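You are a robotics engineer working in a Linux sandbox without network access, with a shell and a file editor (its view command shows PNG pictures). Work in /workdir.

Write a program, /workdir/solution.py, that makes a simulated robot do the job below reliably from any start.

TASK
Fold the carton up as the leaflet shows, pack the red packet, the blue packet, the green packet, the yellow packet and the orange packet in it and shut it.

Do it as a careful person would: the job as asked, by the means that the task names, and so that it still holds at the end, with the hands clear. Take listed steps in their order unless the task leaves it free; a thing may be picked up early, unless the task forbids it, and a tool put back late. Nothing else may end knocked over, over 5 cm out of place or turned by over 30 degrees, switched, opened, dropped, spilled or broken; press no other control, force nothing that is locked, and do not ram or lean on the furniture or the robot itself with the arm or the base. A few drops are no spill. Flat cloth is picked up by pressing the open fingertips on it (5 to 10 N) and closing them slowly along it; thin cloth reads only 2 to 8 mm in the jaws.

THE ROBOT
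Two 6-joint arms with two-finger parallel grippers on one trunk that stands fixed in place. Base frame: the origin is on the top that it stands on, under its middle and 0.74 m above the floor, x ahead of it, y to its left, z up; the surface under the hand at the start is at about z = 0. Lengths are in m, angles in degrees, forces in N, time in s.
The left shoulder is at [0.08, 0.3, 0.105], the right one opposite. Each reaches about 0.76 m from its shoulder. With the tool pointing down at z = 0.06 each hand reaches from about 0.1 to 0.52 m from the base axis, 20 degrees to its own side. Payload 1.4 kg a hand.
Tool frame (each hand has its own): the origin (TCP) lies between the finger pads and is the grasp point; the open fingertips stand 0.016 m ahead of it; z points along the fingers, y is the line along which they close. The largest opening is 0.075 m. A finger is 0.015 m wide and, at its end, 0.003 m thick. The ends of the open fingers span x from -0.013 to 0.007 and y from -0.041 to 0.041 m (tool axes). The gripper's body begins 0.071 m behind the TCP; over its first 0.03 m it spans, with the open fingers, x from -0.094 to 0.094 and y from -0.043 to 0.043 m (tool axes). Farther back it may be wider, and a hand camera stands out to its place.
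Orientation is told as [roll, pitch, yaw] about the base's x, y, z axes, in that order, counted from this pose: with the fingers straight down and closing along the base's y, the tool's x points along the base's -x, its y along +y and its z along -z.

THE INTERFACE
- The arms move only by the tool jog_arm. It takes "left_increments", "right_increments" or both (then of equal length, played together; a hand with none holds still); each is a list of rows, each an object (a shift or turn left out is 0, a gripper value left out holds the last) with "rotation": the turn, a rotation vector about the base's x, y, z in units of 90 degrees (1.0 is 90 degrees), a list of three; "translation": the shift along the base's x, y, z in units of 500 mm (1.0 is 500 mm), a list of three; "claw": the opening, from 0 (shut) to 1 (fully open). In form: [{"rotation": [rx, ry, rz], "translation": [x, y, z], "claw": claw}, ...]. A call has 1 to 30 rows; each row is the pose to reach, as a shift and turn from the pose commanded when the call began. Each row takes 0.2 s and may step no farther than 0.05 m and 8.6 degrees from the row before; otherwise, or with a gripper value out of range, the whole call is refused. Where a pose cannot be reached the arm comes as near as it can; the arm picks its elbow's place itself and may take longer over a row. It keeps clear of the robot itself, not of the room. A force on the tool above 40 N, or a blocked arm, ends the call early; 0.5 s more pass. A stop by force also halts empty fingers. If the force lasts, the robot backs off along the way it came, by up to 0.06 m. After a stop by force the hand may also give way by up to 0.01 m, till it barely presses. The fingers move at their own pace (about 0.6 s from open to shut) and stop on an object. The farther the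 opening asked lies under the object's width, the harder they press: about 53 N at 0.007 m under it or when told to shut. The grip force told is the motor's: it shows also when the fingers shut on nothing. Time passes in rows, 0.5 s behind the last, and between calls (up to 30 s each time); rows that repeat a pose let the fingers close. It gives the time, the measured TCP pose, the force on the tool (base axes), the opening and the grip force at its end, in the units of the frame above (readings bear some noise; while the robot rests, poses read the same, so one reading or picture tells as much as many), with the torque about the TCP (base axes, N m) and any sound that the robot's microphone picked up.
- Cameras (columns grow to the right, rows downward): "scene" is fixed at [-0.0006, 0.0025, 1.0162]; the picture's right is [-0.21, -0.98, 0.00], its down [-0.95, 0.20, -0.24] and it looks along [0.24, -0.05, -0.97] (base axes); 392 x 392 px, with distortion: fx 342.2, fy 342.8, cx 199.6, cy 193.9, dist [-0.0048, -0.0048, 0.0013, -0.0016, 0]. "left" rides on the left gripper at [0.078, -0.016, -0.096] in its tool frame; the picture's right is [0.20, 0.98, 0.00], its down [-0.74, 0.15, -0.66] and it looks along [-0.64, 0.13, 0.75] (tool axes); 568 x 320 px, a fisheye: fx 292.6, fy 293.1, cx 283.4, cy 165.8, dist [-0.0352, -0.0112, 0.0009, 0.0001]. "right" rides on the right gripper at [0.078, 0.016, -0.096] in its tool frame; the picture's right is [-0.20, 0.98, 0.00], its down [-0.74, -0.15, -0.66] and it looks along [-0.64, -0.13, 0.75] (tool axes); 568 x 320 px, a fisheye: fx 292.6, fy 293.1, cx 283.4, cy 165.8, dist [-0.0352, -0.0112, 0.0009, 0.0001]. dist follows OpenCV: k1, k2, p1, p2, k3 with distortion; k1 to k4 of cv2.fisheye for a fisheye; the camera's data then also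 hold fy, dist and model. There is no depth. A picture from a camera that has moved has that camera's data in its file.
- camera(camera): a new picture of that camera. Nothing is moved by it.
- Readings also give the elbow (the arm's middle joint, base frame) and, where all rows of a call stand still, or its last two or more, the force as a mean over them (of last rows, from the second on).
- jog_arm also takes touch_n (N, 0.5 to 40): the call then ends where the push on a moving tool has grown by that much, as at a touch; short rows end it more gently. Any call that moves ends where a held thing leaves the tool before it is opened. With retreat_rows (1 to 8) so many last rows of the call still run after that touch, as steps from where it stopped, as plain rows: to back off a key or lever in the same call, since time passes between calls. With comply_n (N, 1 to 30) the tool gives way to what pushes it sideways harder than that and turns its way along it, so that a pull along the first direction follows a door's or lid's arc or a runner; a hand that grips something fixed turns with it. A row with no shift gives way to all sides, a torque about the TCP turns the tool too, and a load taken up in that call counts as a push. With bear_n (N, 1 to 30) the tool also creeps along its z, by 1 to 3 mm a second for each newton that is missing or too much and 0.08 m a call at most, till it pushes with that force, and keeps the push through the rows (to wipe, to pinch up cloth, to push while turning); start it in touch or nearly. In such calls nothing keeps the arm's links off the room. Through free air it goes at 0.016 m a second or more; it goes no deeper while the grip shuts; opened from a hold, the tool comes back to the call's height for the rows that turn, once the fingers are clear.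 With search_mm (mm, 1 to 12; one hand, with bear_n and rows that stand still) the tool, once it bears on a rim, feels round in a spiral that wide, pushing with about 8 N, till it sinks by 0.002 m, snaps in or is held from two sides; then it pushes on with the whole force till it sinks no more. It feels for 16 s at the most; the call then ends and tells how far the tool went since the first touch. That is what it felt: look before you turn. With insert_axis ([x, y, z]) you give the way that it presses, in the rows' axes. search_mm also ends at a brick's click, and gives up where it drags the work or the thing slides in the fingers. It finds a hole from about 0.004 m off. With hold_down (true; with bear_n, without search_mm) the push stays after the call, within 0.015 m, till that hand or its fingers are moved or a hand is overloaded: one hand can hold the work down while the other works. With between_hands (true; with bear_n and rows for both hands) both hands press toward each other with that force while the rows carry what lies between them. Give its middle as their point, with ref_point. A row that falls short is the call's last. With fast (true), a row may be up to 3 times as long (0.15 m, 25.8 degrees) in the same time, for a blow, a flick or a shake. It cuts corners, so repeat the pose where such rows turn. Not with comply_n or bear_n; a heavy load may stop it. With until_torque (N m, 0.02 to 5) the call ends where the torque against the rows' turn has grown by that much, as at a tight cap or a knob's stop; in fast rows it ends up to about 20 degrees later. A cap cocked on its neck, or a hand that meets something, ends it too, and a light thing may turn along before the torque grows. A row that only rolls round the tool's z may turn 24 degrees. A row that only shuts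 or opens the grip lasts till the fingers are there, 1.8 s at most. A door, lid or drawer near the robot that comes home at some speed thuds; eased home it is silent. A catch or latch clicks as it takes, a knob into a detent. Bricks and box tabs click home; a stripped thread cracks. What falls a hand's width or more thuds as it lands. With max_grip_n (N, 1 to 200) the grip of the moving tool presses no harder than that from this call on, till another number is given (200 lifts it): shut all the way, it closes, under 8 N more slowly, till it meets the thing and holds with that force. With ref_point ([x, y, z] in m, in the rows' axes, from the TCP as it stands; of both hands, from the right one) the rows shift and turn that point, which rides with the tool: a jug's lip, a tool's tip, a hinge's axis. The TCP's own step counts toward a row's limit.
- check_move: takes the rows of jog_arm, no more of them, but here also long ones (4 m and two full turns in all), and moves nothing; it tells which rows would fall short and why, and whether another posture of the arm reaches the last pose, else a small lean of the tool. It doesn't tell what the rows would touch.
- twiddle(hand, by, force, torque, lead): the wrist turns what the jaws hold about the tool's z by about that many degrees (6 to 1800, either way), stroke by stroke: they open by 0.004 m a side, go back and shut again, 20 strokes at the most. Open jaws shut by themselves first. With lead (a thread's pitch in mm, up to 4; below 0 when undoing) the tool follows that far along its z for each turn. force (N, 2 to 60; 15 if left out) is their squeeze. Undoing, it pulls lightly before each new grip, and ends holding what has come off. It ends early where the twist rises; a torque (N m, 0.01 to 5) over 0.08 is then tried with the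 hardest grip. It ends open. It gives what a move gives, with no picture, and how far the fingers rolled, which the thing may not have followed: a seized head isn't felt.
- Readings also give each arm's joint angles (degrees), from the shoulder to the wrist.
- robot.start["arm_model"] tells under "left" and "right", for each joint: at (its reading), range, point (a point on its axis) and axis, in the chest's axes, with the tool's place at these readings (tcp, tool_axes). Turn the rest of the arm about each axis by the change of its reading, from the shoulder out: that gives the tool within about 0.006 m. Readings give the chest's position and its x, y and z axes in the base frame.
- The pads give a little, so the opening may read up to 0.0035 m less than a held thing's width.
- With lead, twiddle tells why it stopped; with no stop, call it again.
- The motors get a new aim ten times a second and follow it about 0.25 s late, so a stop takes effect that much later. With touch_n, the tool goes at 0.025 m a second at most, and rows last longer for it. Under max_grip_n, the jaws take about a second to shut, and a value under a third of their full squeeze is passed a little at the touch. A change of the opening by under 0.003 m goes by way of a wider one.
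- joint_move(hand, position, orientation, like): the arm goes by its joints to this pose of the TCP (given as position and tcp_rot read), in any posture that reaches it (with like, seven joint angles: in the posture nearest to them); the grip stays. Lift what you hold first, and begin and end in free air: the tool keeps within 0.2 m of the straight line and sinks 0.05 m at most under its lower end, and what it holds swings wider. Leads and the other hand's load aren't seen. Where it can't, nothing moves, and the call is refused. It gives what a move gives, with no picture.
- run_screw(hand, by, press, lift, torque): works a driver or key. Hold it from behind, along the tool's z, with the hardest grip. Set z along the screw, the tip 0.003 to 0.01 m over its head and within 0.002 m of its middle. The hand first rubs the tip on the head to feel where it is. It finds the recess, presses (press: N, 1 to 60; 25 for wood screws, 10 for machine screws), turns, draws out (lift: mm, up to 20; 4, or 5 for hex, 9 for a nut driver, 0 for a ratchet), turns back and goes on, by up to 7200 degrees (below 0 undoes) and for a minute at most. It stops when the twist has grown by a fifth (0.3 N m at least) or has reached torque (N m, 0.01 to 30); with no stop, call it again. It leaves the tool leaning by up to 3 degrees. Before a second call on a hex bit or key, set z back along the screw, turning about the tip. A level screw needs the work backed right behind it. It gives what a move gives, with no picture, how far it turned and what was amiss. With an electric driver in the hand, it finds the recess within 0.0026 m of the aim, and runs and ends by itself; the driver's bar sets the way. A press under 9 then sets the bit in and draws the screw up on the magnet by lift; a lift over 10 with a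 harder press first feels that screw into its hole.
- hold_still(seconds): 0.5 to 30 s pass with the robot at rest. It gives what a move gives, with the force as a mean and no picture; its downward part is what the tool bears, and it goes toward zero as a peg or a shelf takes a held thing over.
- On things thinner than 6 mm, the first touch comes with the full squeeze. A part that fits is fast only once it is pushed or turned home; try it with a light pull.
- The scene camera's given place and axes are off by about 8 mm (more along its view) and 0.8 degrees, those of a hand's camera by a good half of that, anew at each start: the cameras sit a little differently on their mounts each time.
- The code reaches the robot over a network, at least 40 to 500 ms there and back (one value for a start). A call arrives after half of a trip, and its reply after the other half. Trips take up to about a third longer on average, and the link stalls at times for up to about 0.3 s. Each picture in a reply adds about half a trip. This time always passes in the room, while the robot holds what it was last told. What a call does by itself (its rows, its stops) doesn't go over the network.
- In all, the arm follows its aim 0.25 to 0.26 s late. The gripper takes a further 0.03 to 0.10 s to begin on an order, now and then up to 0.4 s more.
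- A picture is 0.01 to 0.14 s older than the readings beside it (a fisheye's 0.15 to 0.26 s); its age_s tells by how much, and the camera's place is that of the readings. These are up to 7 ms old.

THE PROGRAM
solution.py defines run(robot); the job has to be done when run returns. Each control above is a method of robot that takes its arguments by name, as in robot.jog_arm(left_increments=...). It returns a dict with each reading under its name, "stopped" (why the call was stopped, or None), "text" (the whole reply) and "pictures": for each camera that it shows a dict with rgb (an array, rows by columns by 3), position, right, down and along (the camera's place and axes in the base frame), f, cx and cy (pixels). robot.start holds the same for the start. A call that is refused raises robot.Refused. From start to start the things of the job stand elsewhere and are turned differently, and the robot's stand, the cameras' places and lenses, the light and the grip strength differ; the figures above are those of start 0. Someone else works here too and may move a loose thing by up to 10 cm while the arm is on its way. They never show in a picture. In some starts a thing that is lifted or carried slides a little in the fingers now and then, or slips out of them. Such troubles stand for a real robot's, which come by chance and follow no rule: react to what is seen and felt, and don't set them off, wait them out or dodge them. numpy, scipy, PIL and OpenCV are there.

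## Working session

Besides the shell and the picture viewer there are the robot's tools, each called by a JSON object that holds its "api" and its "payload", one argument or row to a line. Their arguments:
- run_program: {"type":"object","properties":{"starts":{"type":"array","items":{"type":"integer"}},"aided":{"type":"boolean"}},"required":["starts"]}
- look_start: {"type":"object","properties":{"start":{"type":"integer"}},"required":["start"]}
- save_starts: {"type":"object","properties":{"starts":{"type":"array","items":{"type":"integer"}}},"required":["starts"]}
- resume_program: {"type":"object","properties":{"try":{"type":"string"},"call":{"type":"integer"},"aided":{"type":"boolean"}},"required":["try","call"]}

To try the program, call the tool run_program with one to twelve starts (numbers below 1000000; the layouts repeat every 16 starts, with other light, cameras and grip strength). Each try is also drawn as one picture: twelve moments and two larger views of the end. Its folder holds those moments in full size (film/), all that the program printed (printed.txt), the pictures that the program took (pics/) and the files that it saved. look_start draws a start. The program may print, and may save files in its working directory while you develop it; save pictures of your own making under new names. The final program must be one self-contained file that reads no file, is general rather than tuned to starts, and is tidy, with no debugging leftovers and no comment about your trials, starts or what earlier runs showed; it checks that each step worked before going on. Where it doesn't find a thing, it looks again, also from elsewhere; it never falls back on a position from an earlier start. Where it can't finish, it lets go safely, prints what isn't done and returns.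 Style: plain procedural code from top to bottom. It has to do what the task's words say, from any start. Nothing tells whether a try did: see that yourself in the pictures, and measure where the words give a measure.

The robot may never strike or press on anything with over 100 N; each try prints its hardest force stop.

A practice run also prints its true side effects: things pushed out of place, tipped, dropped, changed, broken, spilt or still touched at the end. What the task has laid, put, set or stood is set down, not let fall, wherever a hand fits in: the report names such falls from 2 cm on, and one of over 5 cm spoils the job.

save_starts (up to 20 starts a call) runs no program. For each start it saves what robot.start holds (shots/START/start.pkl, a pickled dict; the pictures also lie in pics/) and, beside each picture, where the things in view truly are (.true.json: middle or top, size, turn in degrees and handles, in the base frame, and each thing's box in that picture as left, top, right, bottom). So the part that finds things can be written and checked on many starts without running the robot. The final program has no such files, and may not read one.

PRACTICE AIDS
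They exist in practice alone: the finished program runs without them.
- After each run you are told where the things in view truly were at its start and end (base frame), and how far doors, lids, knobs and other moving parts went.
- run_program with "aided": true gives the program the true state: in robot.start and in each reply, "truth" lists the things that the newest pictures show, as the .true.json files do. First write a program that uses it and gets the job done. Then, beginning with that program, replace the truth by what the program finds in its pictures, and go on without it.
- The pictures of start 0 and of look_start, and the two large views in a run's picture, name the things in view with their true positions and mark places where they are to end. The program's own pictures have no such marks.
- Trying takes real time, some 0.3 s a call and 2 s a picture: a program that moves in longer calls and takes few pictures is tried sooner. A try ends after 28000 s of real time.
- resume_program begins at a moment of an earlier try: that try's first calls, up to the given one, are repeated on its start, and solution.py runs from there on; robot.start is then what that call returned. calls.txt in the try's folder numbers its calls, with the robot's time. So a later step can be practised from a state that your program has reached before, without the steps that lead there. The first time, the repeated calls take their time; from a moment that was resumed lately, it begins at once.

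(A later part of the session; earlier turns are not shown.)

{"api": "run_program", "payload": {
  "starts": [7,9,13,12],
  "aided": true
}}

```text
start 7: the program ran to its end; ended at 200 s after 79 calls; force stops 0; side effects: none; picture: runs/050_start7/film.png
truly, at the start (base frame, m): carton middle [0.213, -0.088, 0.002], turned -56.0 degrees; red packet middle [0.311, 0.195, 0.019], turned -168.0 degrees; carton inside top [0.214, -0.087, 0.003], turned -56.0 degrees; blue packet middle [0.358, 0.261, 0.018], turned -168.0 degrees; green packet middle [0.288, 0.303, 0.019], turned -168.0 degrees; yellow packet middle [0.37, -0.449, 0.018], turned -115.0 degrees; orange packet middle [0.281, -0.452, 0.018], turned -115.0 degrees; left order board middle [0.329, 0.255, 0.005], turned 102.0 degrees; right order board middle [0.326, -0.451, 0.005], turned 155.0 degrees; carton left lid wing middle [0.299, 0.1, 0.002], turned to 0.0 degrees (shut 90.0, open 0.0); carton lid flap middle [0.423, 0.053, 0.002], turned to 0.0 degrees (shut 90.0, open 0.0); carton right front ear middle [0.203, -0.238, 0.002], turned to -0.0 degrees (shut 90.0, open 0.0); orange t-shirt middle [0.411, 0.579, 0.035], its own corners (two of the hem, then the upper outer ends) [[0.383, 0.545, 0.006], [0.394, 0.603, 0.005], [0.379, 0.665, 0.005], [0.448, 0.531, 0.005]], the middle of its top edge [0.427, 0.635, 0.026], 20% lying open; blue washing tub middle [0.4, 0.58, 0.035], turned -90.0 degrees; carton lid middle [0.357, 0.008, 0.002], turned to -0.0 degrees (shut 90.0, open 0.0); carton left back ear middle [0.22, 0.06, 0.002], turned to 0.0 degrees (shut 90.0, open 0.0)
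truly, at the end (base frame, m): carton middle [0.186, -0.034, 0.002], turned -90.0 degrees; red packet middle [0.311, 0.195, 0.019], turned -168.0 degrees; carton inside top [0.188, -0.034, 0.003], turned -90.0 degrees; blue packet middle [0.358, 0.261, 0.018], turned -168.0 degrees; green packet middle [0.288, 0.303, 0.019], turned -168.0 degrees; yellow packet middle [0.37, -0.449, 0.018], turned -115.0 degrees; orange packet middle [0.281, -0.452, 0.018], turned -115.0 degrees; carton left side middle [0.185, 0.085, 0.002], turned to 0.0 degrees (shut 90.0, open 0.0); carton right back ear middle [0.275, -0.153, 0.002], turned to 0.3 degrees (shut 90.0, open 0.0); carton left back ear middle [0.274, 0.085, 0.002], turned to 0.2 degrees (shut 90.0, open 0.0); carton right side middle [0.187, -0.154, 0.002], turned to 0.3 degrees (shut 90.0, open 0.0); carton right lid wing middle [0.363, -0.142, 0.002], turned to 0.4 degrees (shut 90.0, open 0.0); carton left front ear middle [0.094, 0.084, 0.002], turned to 0.0 degrees (shut 90.0, open 0.0); carton back wall middle [0.275, -0.034, 0.002], turned to 0.0 degrees (shut 90.0, open 0.0); carton left lid wing middle [0.361, 0.076, 0.002], turned to 0.4 degrees (shut 90.0, open 0.0); carton front wall middle [0.097, -0.035, 0.002], turned to 0.1 degrees (shut 90.0, open 0.0)
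truly, parts that move: carton left lid wing turns from 90 (shut) to 0 (open) degrees: 0 at the start, 0 to 0.4 on the way, 0.4 at the end; carton lid flap turns from 90 (shut) to 0 (open) degrees: 0 at the start, 0 to 0 on the way, 0 at the end; carton right front ear turns from 90 (shut) to 0 (open) degrees: -0 at the start, -0 to -0 on the way, 0 at the end; carton lid turns from 90 (shut) to 0 (open) degrees: -0 at the start, -0 to 0.1 on the way, 0.1 at the end; carton left back ear turns from 90 (shut) to 0 (open) degrees: 0 at the start, 0 to 0.2 on the way, 0.2 at the end; carton right side turns from 90 (shut) to 0 (open) degrees: 0 at the start, 0 to 0.3 on the way, 0.3 at the end; carton left side turns from 90 (shut) to 0 (open) degrees: 0 at the start, 0 to 0.2 on the way, 0 at the end; carton right back ear turns from 90 (shut) to 0 (open) degrees: 0 at the start, 0 to 0.3 on the way, 0.3 at the end

start 9: the program ran to its end; ended at 350 s after 121 calls; force stops 0; side effects: none; picture: runs/050_start9/film.png
truly, at the start (base frame, m): carton middle [0.186, 0.096, 0.002], turned -120.0 degrees; red packet middle [0.124, 0.522, 0.019], turned 98.0 degrees; blue packet middle [0.187, 0.471, 0.018], turned 98.0 degrees; green packet middle [0.232, 0.538, 0.019], turned 98.0 degrees; yellow packet middle [0.326, -0.287, 0.018], turned 130.0 degrees; orange packet middle [0.361, -0.204, 0.018], turned 130.0 degrees; right order board middle [0.344, -0.246, 0.005], turned 40.0 degrees; carton left back ear middle [0.322, 0.156, 0.002], turned to 0.0 degrees (shut 90.0, open 0.0); carton leaflet middle [0.616, 0.262, 0.133], turned -82.0 degrees; carton left side middle [0.245, 0.2, 0.002], turned to 0.0 degrees (shut 90.0, open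 0.0); carton left lid wing middle [0.393, 0.104, 0.002], turned to 0.0 degrees (shut 90.0, open 0.0); carton left front ear middle [0.165, 0.245, 0.002], turned to -0.0 degrees (shut 90.0, open 0.0); carton right lid wing middle [0.286, -0.085, 0.002], turned to 0.0 degrees (shut 90.0, open 0.0); carton lid flap middle [0.406, -0.028, 0.002], turned to 0.0 degrees (shut 90.0, open 0.0); carton back wall middle [0.264, 0.052, 0.002], turned to -0.0 degrees (shut 90.0, open 0.0); carton lid middle [0.337, 0.011, 0.002], turned to -0.0 degrees (shut 90.0, open 0.0)
truly, at the end (base frame, m): carton middle [0.186, 0.035, 0.002], turned -90.0 degrees; red packet middle [0.124, 0.522, 0.019], turned 98.0 degrees; carton inside top [0.188, 0.035, 0.003], turned -90.0 degrees; blue packet middle [0.187, 0.471, 0.018], turned 98.0 degrees; green packet middle [0.232, 0.538, 0.019], turned 98.0 degrees; yellow packet middle [0.33, -0.29, 0.018], turned 128.0 degrees; orange packet middle [0.369, -0.21, 0.018], turned 128.0 degrees; carton left back ear middle [0.276, 0.135, 0.023], turned to -1.2 degrees (shut 90.0, open 0.0); carton right side middle [0.186, -0.085, 0.002], turned to 0.0 degrees (shut 90.0, open 0.0); carton right back ear middle [0.274, -0.085, 0.002], turned to 0.3 degrees (shut 90.0, open 0.0); carton left side middle [0.187, 0.135, 0.024], turned to 79.1 degrees (shut 90.0, open 0.0); carton left lid wing middle [0.363, 0.142, 0.002], turned to 0.2 degrees (shut 90.0, open 0.0); carton right front ear middle [0.094, -0.084, 0.002], turned to 0.0 degrees (shut 90.0, open 0.0); carton back wall middle [0.276, 0.034, 0.002], turned to 0.0 degrees (shut 90.0, open 0.0); carton right lid wing middle [0.362, -0.075, 0.002], turned to 0.2 degrees (shut 90.0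, open 0.0); carton front wall middle [0.097, 0.035, 0.002], turned to 0.0 degrees (shut 90.0, open 0.0)
truly, parts that move: carton left back ear turns from 90 (shut) to 0 (open) degrees: 0 at the start, -10.8 to 0.3 on the way, -1.2 at the end; carton left side turns from 90 (shut) to 0 (open) degrees: 0 at the start, 0 to 139.6 on the way, 79.1 at the end; carton left lid wing turns from 90 (shut) to 0 (open) degrees: 0 at the start, 0 to 0.3 on the way, 0.2 at the end; carton left front ear turns from 90 (shut) to 0 (open) degrees: -0 at the start, -10.8 to 0.1 on the way, -1.2 at the end; carton right lid wing turns from 90 (shut) to 0 (open) degrees: 0 at the start, 0 to 0.3 on the way, 0.2 at the end; carton lid flap turns from 90 (shut) to 0 (open) degrees: 0 at the start, 0 to 0.2 on the way, 0.2 at the end; carton back wall turns from 90 (shut) to 0 (open) degrees: -0 at the start, -0 to 0.1 on the way, 0 at the end; carton lid turns from 90 (shut) to 0 (open) degrees: -0 at the start, -0 to -0 on the way, 0 at the end

start 13: the program ran to its end; ended at 210 s after 75 calls; force stops 0; side effects: none; picture: runs/050_start13/film.png
truly, at the start (base frame, m): carton middle [0.177, -0.131, 0.002], turned -98.0 degrees; red packet middle [0.413, 0.19, 0.019], turned -113.0 degrees; carton inside top [0.179, -0.131, 0.003], turned -98.0 degrees; blue packet middle [0.386, 0.267, 0.018], turned -113.0 degrees; green packet middle [0.312, 0.233, 0.019], turned -113.0 degrees; yellow packet middle [0.203, -0.433, 0.018], turned 74.0 degrees; orange packet middle [0.291, -0.418, 0.018], turned 74.0 degrees; left order board middle [0.374, 0.239, 0.005], turned 157.0 degrees; right order board middle [0.247, -0.425, 0.005], turned -16.0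 degrees; carton right back ear middle [0.25, -0.26, 0.002], turned to 0.0 degrees (shut 90.0, open 0.0); carton right side middle [0.162, -0.249, 0.002], turned to 0.0 degrees (shut 90.0, open 0.0); orange t-shirt middle [0.411, 0.579, 0.035], its own corners (two of the hem, then the upper outer ends) [[0.383, 0.545, 0.006], [0.394, 0.603, 0.005], [0.379, 0.665, 0.005], [0.448, 0.531, 0.005]], the middle of its top edge [0.427, 0.635, 0.026], 20% lying open; blue washing tub middle [0.4, 0.58, 0.035], turned -90.0 degrees; carton right lid wing middle [0.338, -0.261, 0.002], turned to 0.0 degrees (shut 90.0, open 0.0); carton right front ear middle [0.071, -0.237, 0.002], turned to -0.0 degrees (shut 90.0, open 0.0); carton left back ear middle [0.281, -0.024, 0.002], turned to 0.0 degrees (shut 90.0, open 0.0)
truly, at the end (base frame, m): carton middle [0.179, -0.032, 0.002], turned -89.0 degrees; red packet middle [0.413, 0.19, 0.019], turned -113.0 degrees; carton inside top [0.181, -0.032, 0.003], turned -89.0 degrees; blue packet middle [0.386, 0.267, 0.018], turned -113.0 degrees; green packet middle [0.312, 0.233, 0.019], turned -113.0 degrees; yellow packet middle [0.203, -0.433, 0.018], turned 74.0 degrees; orange packet middle [0.291, -0.418, 0.018], turned 74.0 degrees; carton left side middle [0.176, 0.087, 0.002], turned to 0.0 degrees (shut 90.0, open 0.0); carton right back ear middle [0.271, -0.149, 0.002], turned to 0.2 degrees (shut 90.0, open 0.0); carton left back ear middle [0.265, 0.089, 0.002], turned to 0.4 degrees (shut 90.0, open 0.0); carton right side middle [0.182, -0.152, 0.002], turned to 0.2 degrees (shut 90.0, open 0.0); carton right lid wing middle [0.358, -0.137, 0.002], turned to 0.2 degrees (shut 90.0, open 0.0); carton left front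 ear middle [0.084, 0.084, 0.002], turned to 0.0 degrees (shut 90.0, open 0.0); carton back wall middle [0.268, -0.03, 0.002], turned to 0.0 degrees (shut 90.0, open 0.0); carton left lid wing middle [0.352, 0.081, 0.002], turned to 0.5 degrees (shut 90.0, open 0.0); carton front wall middle [0.09, -0.035, 0.002], turned to 0.1 degrees (shut 90.0, open 0.0)
truly, parts that move: carton right back ear turns from 90 (shut) to 0 (open) degrees: 0 at the start, 0 to 0.2 on the way, 0.2 at the end; carton right side turns from 90 (shut) to 0 (open) degrees: 0 at the start, 0 to 0.2 on the way, 0.2 at the end; carton right lid wing turns from 90 (shut) to 0 (open) degrees: 0 at the start, 0 to 0.2 on the way, 0.2 at the end; carton right front ear turns from 90 (shut) to 0 (open) degrees: -0 at the start, -0 to 0.1 on the way, 0.1 at the end; carton left back ear turns from 90 (shut) to 0 (open) degrees: 0 at the start, 0 to 0.4 on the way, 0.4 at the end; carton back wall turns from 90 (shut) to 0 (open) degrees: -0 at the start, -0 to 0.1 on the way, 0 at the end; carton lid turns from 90 (shut) to 0 (open) degrees: -0 at the start, -0 to -0 on the way, 0 at the end; carton left side turns from 90 (shut) to 0 (open) degrees: 0 at the start, 0 to 0.4 on the way, 0 at the end

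start 12: the program ran to its end; ended at 203 s after 75 calls; force stops 0; side effects: none; picture: runs/050_start12/film.png
truly, at the start (base frame, m): carton middle [0.163, 0.011, 0.002], turned -101.0 degrees; red packet middle [0.307, 0.41, 0.019], turned -23.0 degrees; blue packet middle [0.231, 0.383, 0.018], turned -23.0 degrees; green packet middle [0.264, 0.309, 0.019], turned -23.0 degrees; yellow packet middle [0.248, -0.343, 0.018], turned 118.0 degrees; orange packet middle [0.299, -0.27, 0.018], turned 118.0 degrees; right order board middle [0.273, -0.306, 0.005], turned 28.0 degrees; left order board middle [0.258, 0.371, 0.005], turned -113.0 degrees; carton right lid wing middle [0.317, -0.128, 0.002], turned to 0.0 degrees (shut 90.0, open 0.0); carton left lid wing middle [0.356, 0.085, 0.002], turned to 0.0 degrees (shut 90.0, open 0.0); carton left back ear middle [0.272, 0.111, 0.002], turned to 0.0 degrees (shut 90.0, open 0.0); carton right back ear middle [0.229, -0.122, 0.002], turned to 0.0 degrees (shut 90.0, open 0.0); carton lid flap middle [0.412, -0.035, 0.002], turned to 0.0 degrees (shut 90.0, open 0.0); carton left side middle [0.185, 0.128, 0.002], turned to 0.0 degrees (shut 90.0, open 0.0); carton leaflet middle [0.562, -0.045, 0.133], turned -100.0 degrees; carton lid middle [0.334, -0.021, 0.002], turned to -0.0 degrees (shut 90.0, open 0.0)
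truly, at the end (base frame, m): carton middle [0.189, -0.013, 0.002], turned -91.0 degrees; red packet middle [0.307, 0.41, 0.019], turned -23.0 degrees; carton inside top [0.191, -0.013, 0.003], turned -91.0 degrees; blue packet middle [0.231, 0.383, 0.018], turned -23.0 degrees; green packet middle [0.264, 0.309, 0.019], turned -23.0 degrees; yellow packet middle [0.248, -0.343, 0.018], turned 118.0 degrees; orange packet middle [0.299, -0.27, 0.018], turned 118.0 degrees; right order board middle [0.273, -0.306, 0.005], turned 28.0 degrees; carton left side middle [0.19, 0.106, 0.002], turned to 0.0 degrees (shut 90.0, open 0.0); carton right back ear middle [0.277, -0.133, 0.002], turned to 0.2 degrees (shut 90.0, open 0.0); carton left back ear middle [0.279, 0.105, 0.002], turned to 0.1 degrees (shut 90.0, open 0.0); carton left front ear middle [0.098, 0.107, 0.002], turned to 0.0 degrees (shut 90.0, open 0.0); carton right side middle [0.188, -0.132, 0.002], turned to 0.1 degrees (shut 90.0, open 0.0); carton right lid wing middle [0.364, -0.124, 0.002], turned to 0.2 degrees (shut 90.0, open 0.0); carton back wall middle [0.278, -0.014, 0.002], turned to 0.0 degrees (shut 90.0, open 0.0); carton front wall middle [0.1, -0.012, 0.002], turned to 0.0 degrees (shut 90.0, open 0.0)
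truly, parts that move: carton right lid wing turns from 90 (shut) to 0 (open) degrees: 0 at the start, 0 to 0.2 on the way, 0.2 at the end; carton left lid wing turns from 90 (shut) to 0 (open) degrees: 0 at the start, 0 to 0.1 on the way, 0.1 at the end; carton left back ear turns from 90 (shut) to 0 (open) degrees: 0 at the start, 0 to 0.1 on the way, 0.1 at the end; carton right back ear turns from 90 (shut) to 0 (open) degrees: 0 at the start, 0 to 0.2 on the way, 0.2 at the end; carton lid flap turns from 90 (shut) to 0 (open) degrees: 0 at the start, 0 to 0 on the way, -0 at the end; carton left side turns from 90 (shut) to 0 (open) degrees: 0 at the start, 0 to 0 on the way, 0 at the end; carton lid turns from 90 (shut) to 0 (open) degrees: -0 at the start, -0 to 0.1 on the way, 0.1 at the end; carton back wall turns from 90 (shut) to 0 (open) degrees: -0 at the start, -0 to -0 on the way, 0 at the end
```

```bash
cd /workdir; cut -c1-150 runs/050_start9/notes.txt | head -75
```

```text
15 slide_blank box=178,49,2,-7,0 red=124,522,19,98,0 blu=187,471,18,98,0 gre=232,538,19,98,0 yel=330,-290,18,128,0 ora=369,-210,18,128,0 | l 104,69,72
17 LOOK l 0.72 176,48,-7 err -2,-1,0 1s
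19 slide_blank box=184,31,2,-1,0 | l 104,74,70 e1,-1,0 f0,-1,-3 w0 | r 108,-80,70 e3,1,0 f0,-1,-3 w0
21 LOOK l 0.72 182,31,-1 err -2,0,0 1s
23 LOOK l 0.88 178,27,-1 err -6,-4,0 1s
25 LOOK l 0.79 181,27,0 err -3,-4,1 1s
27 LOOK l 0.75 181,33,0 err -3,2,1 1s
29 LOOK l 0.77 178,30,-1 err -6,-1,0 1s
31 LOOK r 0.69 173,26,0 err -11,-5,1 1s
33 LOOK r 0.72 177,30,-1 err -7,-1,0 1s
35 LOOK r 0.70 182,25,-2 err -2,-6,-1 1s
37 LOOK r 0.68 177,28,0 err -7,-3,1 1s
38 lift_side | l -9,99,11 e0,-2,2 f-2,14,2 w75 | r -20,-44,1 e-3,-6,-4 f1,-2,16 w0
39 lift_side | l 4,52,51 e13,-37,11 f-2,2,-2 w74
40 rest
41 lift_side | l -12,113,79 e-3,-2,1 f0,0,-4 w74 | r -17,-38,67 e-1,0,2 f1,0,-2 w0
43 LOOK l 0.74 178,30,-1 err -6,-1,0 LS=3(+3) 5s
44 lift_side box=184,30,2,-1,0 | l -5,100,11 e1,-5,2 f-2,13,2 w75 | r -19,-41,2 e-2,-6,-3 f-1,1,16 w0
45 lift_side | l 6,53,51 e12,-38,11 f-2,2,-2 w75
46 rest
47 lift_side | l -7,114,78 e-1,-3,0 f0,0,-3 w75 | r -15,-32,67 e1,3,2 f1,0,-2 w0
49 LOOK l 0.74 178,29,-1 err -6,-1,0 LS=8(+8) 4s
50 fold_side | l -6,120,27 e-1,0,1 f-1,2,3 w75 | r -23,-52,1 e-3,-5,-4 f-1,0,17 w0
51 fold_side | l -14,45,34 e-9,7,-13 f1,1,1 w75
52 rest
53 fold_side | l -6,57,89 e-1,0,1 f-1,-2,-3 w75 | r -20,-43,71 e1,3,6 f1,-1,-2 w0
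55 LOOK l 0.73 180,30,-1 err -4,0,0 LS=2(+2) 4s
56 lift_side box=184,29,2,-2,0 | l -4,100,12 e1,-6,3 f-3,12,0 w75 | r -17,-39,2 e-4,-5,-3 f1,1,16 w0
57 lift_side LS=1 | l 6,54,54 e11,-39,13 f-1,3,-2 w75
58 rest
59 lift_side | l -7,117,79 e-1,-2,1 f0,-1,-2 w75 | r -14,-34,67 e-1,0,2 f1,-1,-2 w0
61 LOOK l 0.73 179,28,-1 err -5,-1,1 LS=9(+8) 4s
62 fold_side | l -7,120,26 e-1,0,0 f0,3,2 w75 | r -23,-51,2 e-4,-5,-3 f2,1,14 w0
63 fold_side | l -15,47,33 e-10,9,-14 f0,1,3 w75
64 rest
65 fold_side | l -6,59,87 e-1,2,-1 f0,-2,-2 w75 | r -19,-44,70 e1,2,5 f1,-1,-2 w0
67 LOOK l 0.73 180,28,-1 err -4,-1,1 LS=3(+2) 4s
68 lift_side box=185,29,2,-2,0 | l -6,99,11 e0,-5,1 f-3,13,2 w75 | r -17,-41,1 e-2,-5,-4 f0,-1,17 w0
69 lift_side LS=7 | l 4,61,51 e10,-30,10 f-2,2,-1 w74
70 rest
71 lift_side | l -8,114,78 e-2,-3,0 f0,0,-2 w74 | r -14,-36,64 e0,0,-1 f2,0,-2 w0
73 LOOK l 0.74 179,27,-1 err -6,-2,1 LS=11(+4) 4s
74 fold_side | l -8,119,26 e-1,1,0 f0,3,3 w75 | r -23,-52,1 e-3,-5,-4 f-1,3,15 w0
75 fold_side LB=-5 LF=-5 LS=137 | l -12,49,39 e-6,12,-8 f1,8,11 w75
76 rest LB=-11 LF=-11 LS=140
77 fold_side LB=-1 LF=-1 LS=79 | l -7,57,89 e-1,1,1 f-1,-1,-2 w75 | r -18,-43,70 e3,4,5 f2,-1,-2 w0
79 LOOK l 0.70 180,27,-1 err -5,-2,1 LS=80(+1) 4s
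80 lift_side | l -20,39,2 e-5,6,-3 f0,-1,16 w0 | r -2,-102,12 e2,5,3 f-2,-14,4 w75
81 lift_side box=185,30,2,-2,0 | r 8,-51,55 e12,44,14 f-1,-5,-1 w75
82 rest
83 lift_side | l -14,30,66 e2,-2,1 f1,-1,-2 w0 | r -7,-119,78 e-3,2,0 f0,0,-3 w75
85 LOOK r 0.66 180,26,-1 err -5,-4,1 RS=3(+3) 1s
86 lift_side box=185,30,2,-1,0 | l -21,36,1 e-6,5,-4 f0,-1,15 w0 | r -2,-102,12 e4,7,3 f-2,-12,2 w75
87 lift_side box=185,31,2,-1,0 | r 8,-54,54 e13,44,14 f-1,-3,-2 w75
88 rest
89 lift_side | l -14,30,63 e1,0,-2 f1,1,-3 w0 | r -8,-122,78 e-3,1,0 f0,0,-2 w75
91 LOOK r 0.67 180,27,-1 err -5,-4,0 RS=4(+4) 0s
92 lift_side | l -22,36,0 e-7,5,-5 f0,1,16 w0 | r -3,-102,12 e1,7,3 f-2,-14,1 w75
93 lift_side | r 9,-52,54 e14,44,13 f-2,-3,-2 w75
94 rest
95 lift_side | l -15,29,68 e0,-2,3 f1,0,-2 w0 | r -7,-120,78 e-2,2,0 f-1,1,-3 w75
97 LOOK r 0.66 181,27,0 err -4,-4,1 RS=4(+4) 1s
98 lift_side box=186,32,2,-1,0 | l -21,36,-1 e-5,6,-6 f-2,1,17 w0 | r -1,-102,12 e3,8,3 f-1,-13,1 w75
99 lift_side | r 10,-53,55 e14,44,14 f-1,-4,-2 w75
100 rest
101 lift_side | l -14,30,67 e2,0,2 f1,0,-3 w0 | r -8,-121,79 e-3,2,1 f-1,0,-2 w75
103 LOOK r 0.67 181,28,0 err -5,-4,1 RS=3(+3) 1s
104 lift_side | l -22,36,0 e-6,5,-5 f-1,0,16 w0 | r -2,-102,12 e2,8,3 f-3,-15,2 w75
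105 lift_side | r 9,-52,53 e13,44,12 f-1,-4,-3 w75
106 rest
107 lift_side | l -15,31,68 e1,0,3 f0,0,-3 w0 | r -8,-120,78 e-4,3,0 f-1,1,-2 w75
109 LOOK r 0.66 182,29,0 err -4,-3,1 RS=3(+3) 0s
110 lift_side box=186,33,2,-1,0 | l -21,36,2 e-6,5,-3 f1,0,16 w0 | r -1,-102,12 e2,7,2 f-2,-13,2 w75
111 lift_side | r 10,-53,54 e14,44,13 f-1,-3,-2 w75
112 rest
```

```bash
cd /workdir && ls && wc -l src/*.py && cat mk.sh last.sh env.sh
```

```text
dev.py
env.sh
kin0.py
last.sh
local.py
mk.sh
mont.py
old
pics
runs
shots
sim.py
solution.py
src
start0
t1.py
t10.py
t11.py
t12.py
t13.py
t14.py
t15.py
t16.py
t2.py
t20.py
t21.py
t22.py
t23.py
t24.py
t25.py
t26.py
t27.py
t28.py
t3.py
t4.py
t5.py
t6.py
t7.py
t8.py
t9.py
tr.py
tr2.py
v
   48 src/cam.py
   46 src/dev0.py
   58 src/dev1.py
   22 src/e1.py
    7 src/e10.py
    9 src/e11.py
    5 src/e12.py
    8 src/e13.py
   11 src/e14.py
    8 src/e15.py
    6 src/e16.py
    7 src/e17.py
    3 src/e18.py
   19 src/e2.py
   14 src/e20.py
    2 src/e21.py
   21 src/e3.py
   26 src/e4.py
   22 src/e5.py
   32 src/e6.py
   26 src/e7.py
   22 src/e8.py
   15 src/e9.py
  117 src/fold.py
    0 src/front.py
  108 src/kin.py
  107 src/lid.py
  125 src/look.py
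  216 src/mot.py
    1 src/off0.py
    0 src/pack.py
  292 src/see.py
 1403 total
cd /workdir; cat src/kin.py src/cam.py src/see.py src/mot.py src/look.py src/fold.py src/front.py src/lid.py src/pack.py src/dev1.py src/$1.py > solution.py
[ -n "$2" ] && python3 -c "
import pickle,base64;print('RESUME=',($3,base64.b64encode(pickle.load(open('runs/$2/states.pkl','rb'))[$3])))" >> solution.py
true
rm -f v/m.png; R=$(ls -dt runs/* | head -1); echo $R; cat $R/notes.txt
P=$(ls $R/pics/*.png 2>/dev/null | grep -v /000_)
[ -n "$P" ] && python3 mont.py ${1:-3} ${2:-1} 1 $P
export OMP_NUM_THREADS=1 OPENBLAS_NUM_THREADS=1
```

```bash
cd /workdir && cat src/kin.py src/cam.py src/mot.py
```

```text
import re

import numpy as np
import cv2
from scipy.ndimage import gaussian_filter1d, maximum_filter, maximum_filter1d
from scipy.spatial.transform import Rotation

HANDS = ('left', 'right')
SIDE = {'left': 1.0, 'right': -1.0}

# ---------------------------------------------------------------- kinematics
DOWN = np.diag([-1.0, 1.0, -1.0])
FLANGE = np.array([[0.0, 0, 1], [0, 1, 0], [-1, 0, 0]])
WRIST_TO_TCP = np.array([0.044, 0.0, 0.1663])
UPPER, FORE, FORE_RISE, WRIST = 0.264, 0.245, 0.06, 0.074
Q_LOW = np.radians([-148, -88, -88, -88, -88, -118])
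Q_HIGH = np.radians([148, 118, 85, 88, 88, 118])


def rx(a):
    c, s = np.cos(a), np.sin(a)
    return np.array([[1, 0, 0], [0, c, -s], [0, s, c]])


def ry(a):
    c, s = np.cos(a), np.sin(a)
    return np.array([[c, 0, s], [0, 1, 0], [-s, 0, c]])


def rz(a):
    c, s = np.cos(a), np.sin(a)
    return np.array([[c, -s, 0], [s, c, 0], [0, 0, 1]])


def turn(vector):
    return cv2.Rodrigues(np.asarray(vector, float))[0]


def turn_vector(R):
    return Rotation.from_matrix(R).as_rotvec()


def frame(R=np.eye(3), p=(0, 0, 0)):
    T = np.eye(4)
    T[:3, :3], T[:3, 3] = R, p
    return T


def inverse(T):
    return frame(T[:3, :3].T, -T[:3, :3].T @ T[:3, 3])


def apply(T, points):
    return np.asarray(points, float) @ T[:3, :3].T + T[:3, 3]


def chain(hand, q):
    """The tool's frame, and a point and the axis of each joint."""
    R = rz(q[0])
    p = np.array([0.06, 0.3 * SIDE[hand], 0.105])
    points, axes = [p], [R[:, 2]]
    for link, rotation, angle, axis in (((0.02, 0, 0), ry, q[1], 1), ((0, 0, UPPER), ry, q[2], 1),
                                        ((FORE, 0, FORE_RISE), ry, q[3], 1), ((WRIST, 0, 0), rz, q[4], 2),
                                        ((0, 0, 0), rx, q[5], 0)):
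        p = p + R @ link
        points.append(p)
        axes.append(R[:, axis])
        R = R @ rotation(angle)
    R = R @ FLANGE
    return frame(R, p + R @ WRIST_TO_TCP), np.array(points), np.array(axes)


def forward(hand, q):
    return chain(hand, q)[0]


def joints_for(hand, T):
    """The joint angles of a tool frame; the elbow's lies outside its range where it is too far."""
    R = T[:3, :3]
    w = T[:3, 3] - R @ WRIST_TO_TCP - (0.06, 0.3 * SIDE[hand], 0.105)
    swing = np.arctan2(w[1], w[0])
    M = rz(-swing) @ R @ FLANGE.T
    pitch = np.arctan2(-M[2, 0], M[0, 0])
    lean = np.arcsin(np.clip(M[1, 0], -1, 1))
    roll = np.arctan2(-M[1, 2], M[1, 1])
    x = np.hypot(w[0], w[1]) - 0.02 - WRIST * np.cos(pitch)
    z = w[2] + WRIST * np.sin(pitch)
    fore = np.hypot(FORE, FORE_RISE)
    bend = np.arccos(np.clip((x * x + z * z - UPPER ** 2 - fore ** 2) / (2 * UPPER * fore), -1, 1))
    shoulder = np.arctan2(x, z) - np.arctan2(fore * np.sin(bend), UPPER + fore * np.cos(bend))
    elbow = bend - np.arctan2(FORE, FORE_RISE) if bend > 0 else -np.pi
    return np.array([swing, shoulder, elbow, pitch - shoulder - elbow, lean, roll])


def joint_room(hand, T):
    """Degrees left to the nearest end of a joint at this tool frame."""
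    q = joints_for(hand, T)
    return np.degrees(min((q - Q_LOW).min(), (Q_HIGH - q).min()))


def joints_read(reply, hand):
    a, s = reply[hand + '_joint angles'], SIDE[hand]
    return np.radians([-s * a[0], a[1], a[3] - 90, a[4], s * (a[5] - 90), -s * a[6]])


def tool_read(reply, hand):
    R = Rotation.from_euler('xyz', reply[hand + '_tcp_rot'], degrees=True).as_matrix() @ DOWN
    return frame(R, reply[hand + '_position'])


# ---------------------------------------------------------------- cameras
def camera_frame(picture):
    R = np.array([picture['right'], picture['down'], picture['along']], float).T
    u, _, vt = np.linalg.svd(R)
    return frame(u @ vt, picture['position'])


def project(picture, points):
    """Pixels of points that are given in the camera's own frame."""
    x, y, z = np.moveaxis(np.asarray(points, float), -1, 0)
    k = picture['dist']
    if picture['model'] == 'fisheye':
        r = np.hypot(x, y) + 1e-12
        t = np.minimum(np.arctan2(r, z), 1.5)
        t2 = t * t
        s = t * (1 + t2 * (k[0] + t2 * (k[1] + t2 * (k[2] + t2 * k[3])))) / r
        u, v = x * s, y * s
    else:
        x, y = x / np.maximum(z, 1e-3), y / np.maximum(z, 1e-3)
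        r2 = np.minimum(x * x + y * y, 2.0)
        s = 1 + r2 * (k[0] + r2 * (k[1] + r2 * k[4]))
        u = x * s + 2 * k[2] * x * y + k[3] * (r2 + 2 * x * x)
        v = y * s + 2 * k[3] * x * y + k[2] * (r2 + 2 * y * y)
    return np.stack([picture['cx'] + picture['f'] * u, picture['cy'] + picture['fy'] * v], -1)


def rays(picture, pixels):
    """Unit rays, in the camera's own frame, through pixels of a hand camera."""
    pixels = np.asarray(pixels, float)
    u = (pixels[..., 0] - picture['cx']) / picture['f']
    v = (pixels[..., 1] - picture['cy']) / picture['fy']
    r, k = np.hypot(u, v) + 1e-12, picture['dist']
    t = r
    for _ in range(6):
        t2 = t * t
        t = r / (1 + t2 * (k[0] + t2 * (k[1] + t2 * (k[2] + t2 * k[3]))))
    return np.stack([u / r * np.sin(t), v / r * np.sin(t), np.cos(t)], -1)


def sample(image, pixels):
    pixels = np.asarray(pixels, np.float32)
    flat = pixels.reshape(-1, 2)
    width = 1024
    flat = np.vstack([flat, np.zeros((-len(flat) % width or width, 2), np.float32)]).reshape(-1, width, 2)
    out = cv2.remap(image, flat, None, cv2.INTER_LINEAR, borderMode=cv2.BORDER_CONSTANT)
    return out.reshape((-1,) + image.shape[2:])[:pixels.size // 2].reshape(pixels.shape[:-1] + image.shape[2:])


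# ---------------------------------------------------------------- moving the soft arms
STIFFNESS = np.array([80.0, 80, 80, 10, 10, 10])
TIP = np.array([0.0015, 0.0, 0.016])
OPENING = 0.075
arms = {hand: {'lead': 1.0} for hand in HANDS}
world = {}


class Trouble(Exception):
    """A step has gone wrong and may be tried again."""


class Unfinished(Exception):
    """The job cannot be finished."""


def take_reply(reply):
    world['reply'] = reply
    world['clicks'] += reply.get('text', '').count('click')
    for hand in HANDS:
        arms[hand].update(read=joints_for(hand, tool_read(reply, hand)), width=reply[hand + '_gripper_width'])
    return reply


def tool(hand):
    """Where the tool truly is, by the readings and the calibration."""
    return truly(hand, arms[hand]['read'], known['mean'][ARM[hand]])


def tip(hand):
    return apply(tool(hand), TIP)


def jacobian(hand, q):
    T, points, axes = chain(hand, q)
    return np.hstack([np.cross(axes, apply(T, TIP) - points), axes]).T


def friction(q):
    """How far each joint trails its aim while it moves."""
    return np.radians([0.45, 0.55 + 0.11 * abs(5.4 + 8.1 * np.sin(q[1])), 1.07, 1.12, 1.0, 0.85])


def blend(A, B, share):
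    R = turn(share * turn_vector(B[:3, :3] @ A[:3, :3].T)) @ A[:3, :3]
    return frame(R, apply(A, TIP) * (1 - share) + apply(B, TIP) * share - R @ TIP)


def apart(A, B):
    return np.linalg.norm(A[:3, 3] - B[:3, 3]), np.degrees(np.linalg.norm(turn_vector(A[:3, :3] @ B[:3, :3].T)))


def take_over(hand):
    """Make the arm's aim known again by sending it to where it stands."""
    arm = arms[hand]
    T = forward(hand, np.clip(arm['read'], Q_LOW + 0.02, Q_HIGH - 0.02))
    angles = Rotation.from_matrix(T[:3, :3] @ DOWN).as_euler('xyz', degrees=True)
    try:
        take_reply(world['robot'].joint_move(hand=hand, position=T[:3, 3].tolist(), orientation=angles.tolist()))
    except world['robot'].Refused:
        pass
    arm['sent'] = joints_for(hand, T)


def send(tracks, tries=3, **options):
    """Play rows of (joint aims, claw) for one or both hands."""
    rows = {hand: [] for hand in tracks}
    last = {hand: arms[hand]['sent'] for hand in tracks}
    for step in zip(*tracks.values()):
        step = {hand: (np.clip(q, Q_LOW + 0.01, Q_HIGH - 0.01), claw) for hand, (q, claw) in zip(tracks, step)}
        gaps = np.array([apart(forward(hand, last[hand]), forward(hand, step[hand][0])) for hand in tracks])
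        parts = int((gaps / (0.045, 8.0)).max()) + 1
        for hand, (q, claw) in step.items():
            rows[hand] += [(last[hand] + (q - last[hand]) * (i + 1) / parts, claw) for i in range(parts)]
            last[hand] = q
    for first in range(0, len(next(iter(rows.values()))), 30):
        arguments = {}
        for hand in tracks:
            start = forward(hand, arms[hand]['sent'])
            arguments[hand + '_increments'] = []
            for q, claw in rows[hand][first:first + 30]:
                T = forward(hand, q)
                arguments[hand + '_increments'].append({
                    'translation': ((T - start)[:3, 3] / 0.5).tolist(),
                    'rotation': (turn_vector(T[:3, :3] @ start[:3, :3].T) / (np.pi / 2)).tolist(),
                    'claw': float(claw)})
                arms[hand]['sent'] = q
        reply = take_reply(world['robot'].jog_arm(**arguments, **options))
        short = re.search(r'out of reach.*?row (\d+)', reply['text']) or re.search(r'row (\d+).*left the tool', reply['text'])
        if reply['stopped'] or short:
            for hand in tracks:
                take_over(hand)
            if short and tries:
                return send({hand: rows[hand][first + int(short[1]):] for hand in tracks}, tries - 1, **options)
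            for hand in tracks:
                arms[hand].update(way=np.zeros(6), aim=tool(hand), force=np.zeros(6))
            raise Trouble('a move was cut short')


def pose(T=None, claw=None, force=None, pace=0.02, rows=1, torque=(0, 0, 0), lead=None):
    """One stop on a hand's way: tool frame, claw, the force it bears on with, and the way per row."""
    return dict(aim=T, claw=claw, force=None if force is None else np.r_[force, torque], pace=pace, rows=rows,
                lead=1.0 if lead is None and T is not None else lead)


def move(tight=None, grip=None, **ways):
    """Lead the hands through their stops; the k-th stops of both hands are reached together."""
    tracks = {hand: [] for hand in ways}
    ways = {hand: way if isinstance(way, list) else [way] for hand, way in ways.items()}
    for k in range(max(map(len, ways.values()))):
        stops, count = {}, 1
        for hand, way in ways.items():
            stop = dict(way[k] if k < len(way) else pose())
            if stop['force'] is None and stop['aim'] is not None:
                stop['force'] = np.zeros(6)
            stops[hand] = stop = {key: arms[hand][key] if value is None else value for key, value in stop.items()}
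            far, turned = apart(arms[hand]['aim'], stop['aim'])
            count = max(count, stop['rows'], int(max(far / stop['pace'], turned / 7.0)) + 1)
        for hand, stop in stops.items():
            arm = arms[hand]
            before = joints_to(hand, arm['aim'])
            for share in np.arange(1, count + 1) / count:
                q = joints_to(hand, blend(arm['aim'], stop['aim'], share))
                if (q < Q_LOW - 0.03).any() or (q > Q_HIGH + 0.03).any():
                    raise Trouble('the %s arm does not reach there' % hand + str(np.degrees(q)))
                force = arm['force'] * (1 - share) + np.asarray(stop['force']) * share
                arm['way'] = np.clip(arm['way'] + (q - before) / np.radians(0.15), -1, 1)
                lead = arm['way'] * friction(q) * (arm['lead'] * (1 - share) + stop['lead'] * share) + np.radians([0, -0.14, -0.15, 0, 0, 0])
                aim = q + lead + jacobian(hand, q).T @ force / STIFFNESS
                tracks[hand].append((aim, arm['claw'] + (stop['claw'] - arm['claw']) * share))
                before = q
            arm.update(aim=stop['aim'], claw=stop['claw'], lead=stop['lead'], force=np.asarray(stop['force'], float))
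    for track in tracks.values():
        track.append(track[-1])
    send(tracks, **({'max_grip_n': grip} if grip else {}))
    if tight:
        settle(list(ways), tight)


def settle(hands, tolerance):
    """Take out what friction has left between the free hands and their aims."""
    for _ in range(3):
        tracks = {}
        for hand in hands:
            arm = arms[hand]
            if not arm['force'].any() and np.linalg.norm(tip(hand) - apply(arm['aim'], TIP)) > tolerance:
                q = joints_to(hand, arm['aim'])
                miss = np.clip(q - arm['read'], -0.03, 0.03)
                counts = np.abs(miss) * np.linalg.norm(jacobian(hand, q)[:3], axis=0) > 0.4 * tolerance
                onward = np.sign(miss) * (arm['sent'] - arm['read']) > 0.4 * friction(q)
                aim = np.where(onward, arm['sent'] + miss, q + np.sign(miss) * friction(q) * 0.9)
                arm['way'] = np.where(counts, np.sign(miss), arm['way'])
                tracks[hand] = [(np.where(counts, aim, arm['sent']), arm['claw'])]
        if not tracks:
            return
        send(tracks)


def other(hand):
    return 'left' if hand == 'right' else 'right'


def cos_sin(degrees):
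    return np.cos(np.radians(degrees)), np.sin(np.radians(degrees))


def spot(site, hand, x, y, z, lean=0, pitch=-10, yaw=0, finger=0):
    """A tool frame from its fingertip in mm; y, lean and finger count toward the hand's own side."""
    s = SIDE[hand]
    for eased in range(0, 30, 2):
        R = site[:3, :3] @ rz(np.radians(s * yaw)) @ rx(np.radians(-s * lean)) @ ry(np.radians(pitch - eased)) @ DOWN
        T = frame(R, apply(site, np.array([x, s * y, z]) / 1000) - R @ (TIP + [0, s * finger / 1000, 0]))
        if joints_for(hand, T)[3] < np.radians(80):
            break
    return T


def toward(site, hand, x, y, z):
    return site[:3, :3] @ (x, SIDE[hand] * y, z)


def above(T, height=0.065, claw=None):
    return pose(frame(p=(0, 0, max(0, height - apply(T, TIP)[2]))) @ T, claw, pace=0.035)


def raised(hand, height=0.065):
    return [pose(force=(0, 0, 0), rows=2)] * bool(arms[hand]['force'].any()) + [above(arms[hand]['aim'], height)]


def rest(seconds):
    take_reply(world['robot'].hold_still(seconds=seconds))


def parked(hand):
    return pose(spot(np.eye(4), hand, 270, 230, 100, 15, -15), pace=0.04)


def begin(robot):
    forget()
    world.update(robot=robot, clicks=0)
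    take_reply(robot.hold_still(seconds=0.5))
    for hand, arm in arms.items():
        arm.update(sent=arm['read'], aim=tool(hand), way=np.zeros(6), force=np.zeros(6), lead=1.0,
                   claw=np.clip(arm['width'] / OPENING, 0, 1))


def let_go():
    """Take the load off both hands, open them a little and lift them clear."""
    for hand, arm in arms.items():
        try:
            claw = min(1, arm['width'] / OPENING + 0.2)
            move(grip=200, **{hand: [pose(tool(hand), lead=0, rows=2), pose(claw=claw, rows=3), above(tool(hand), 0.085)]})
        except Trouble as trouble:
            print('While letting go:', trouble)
```

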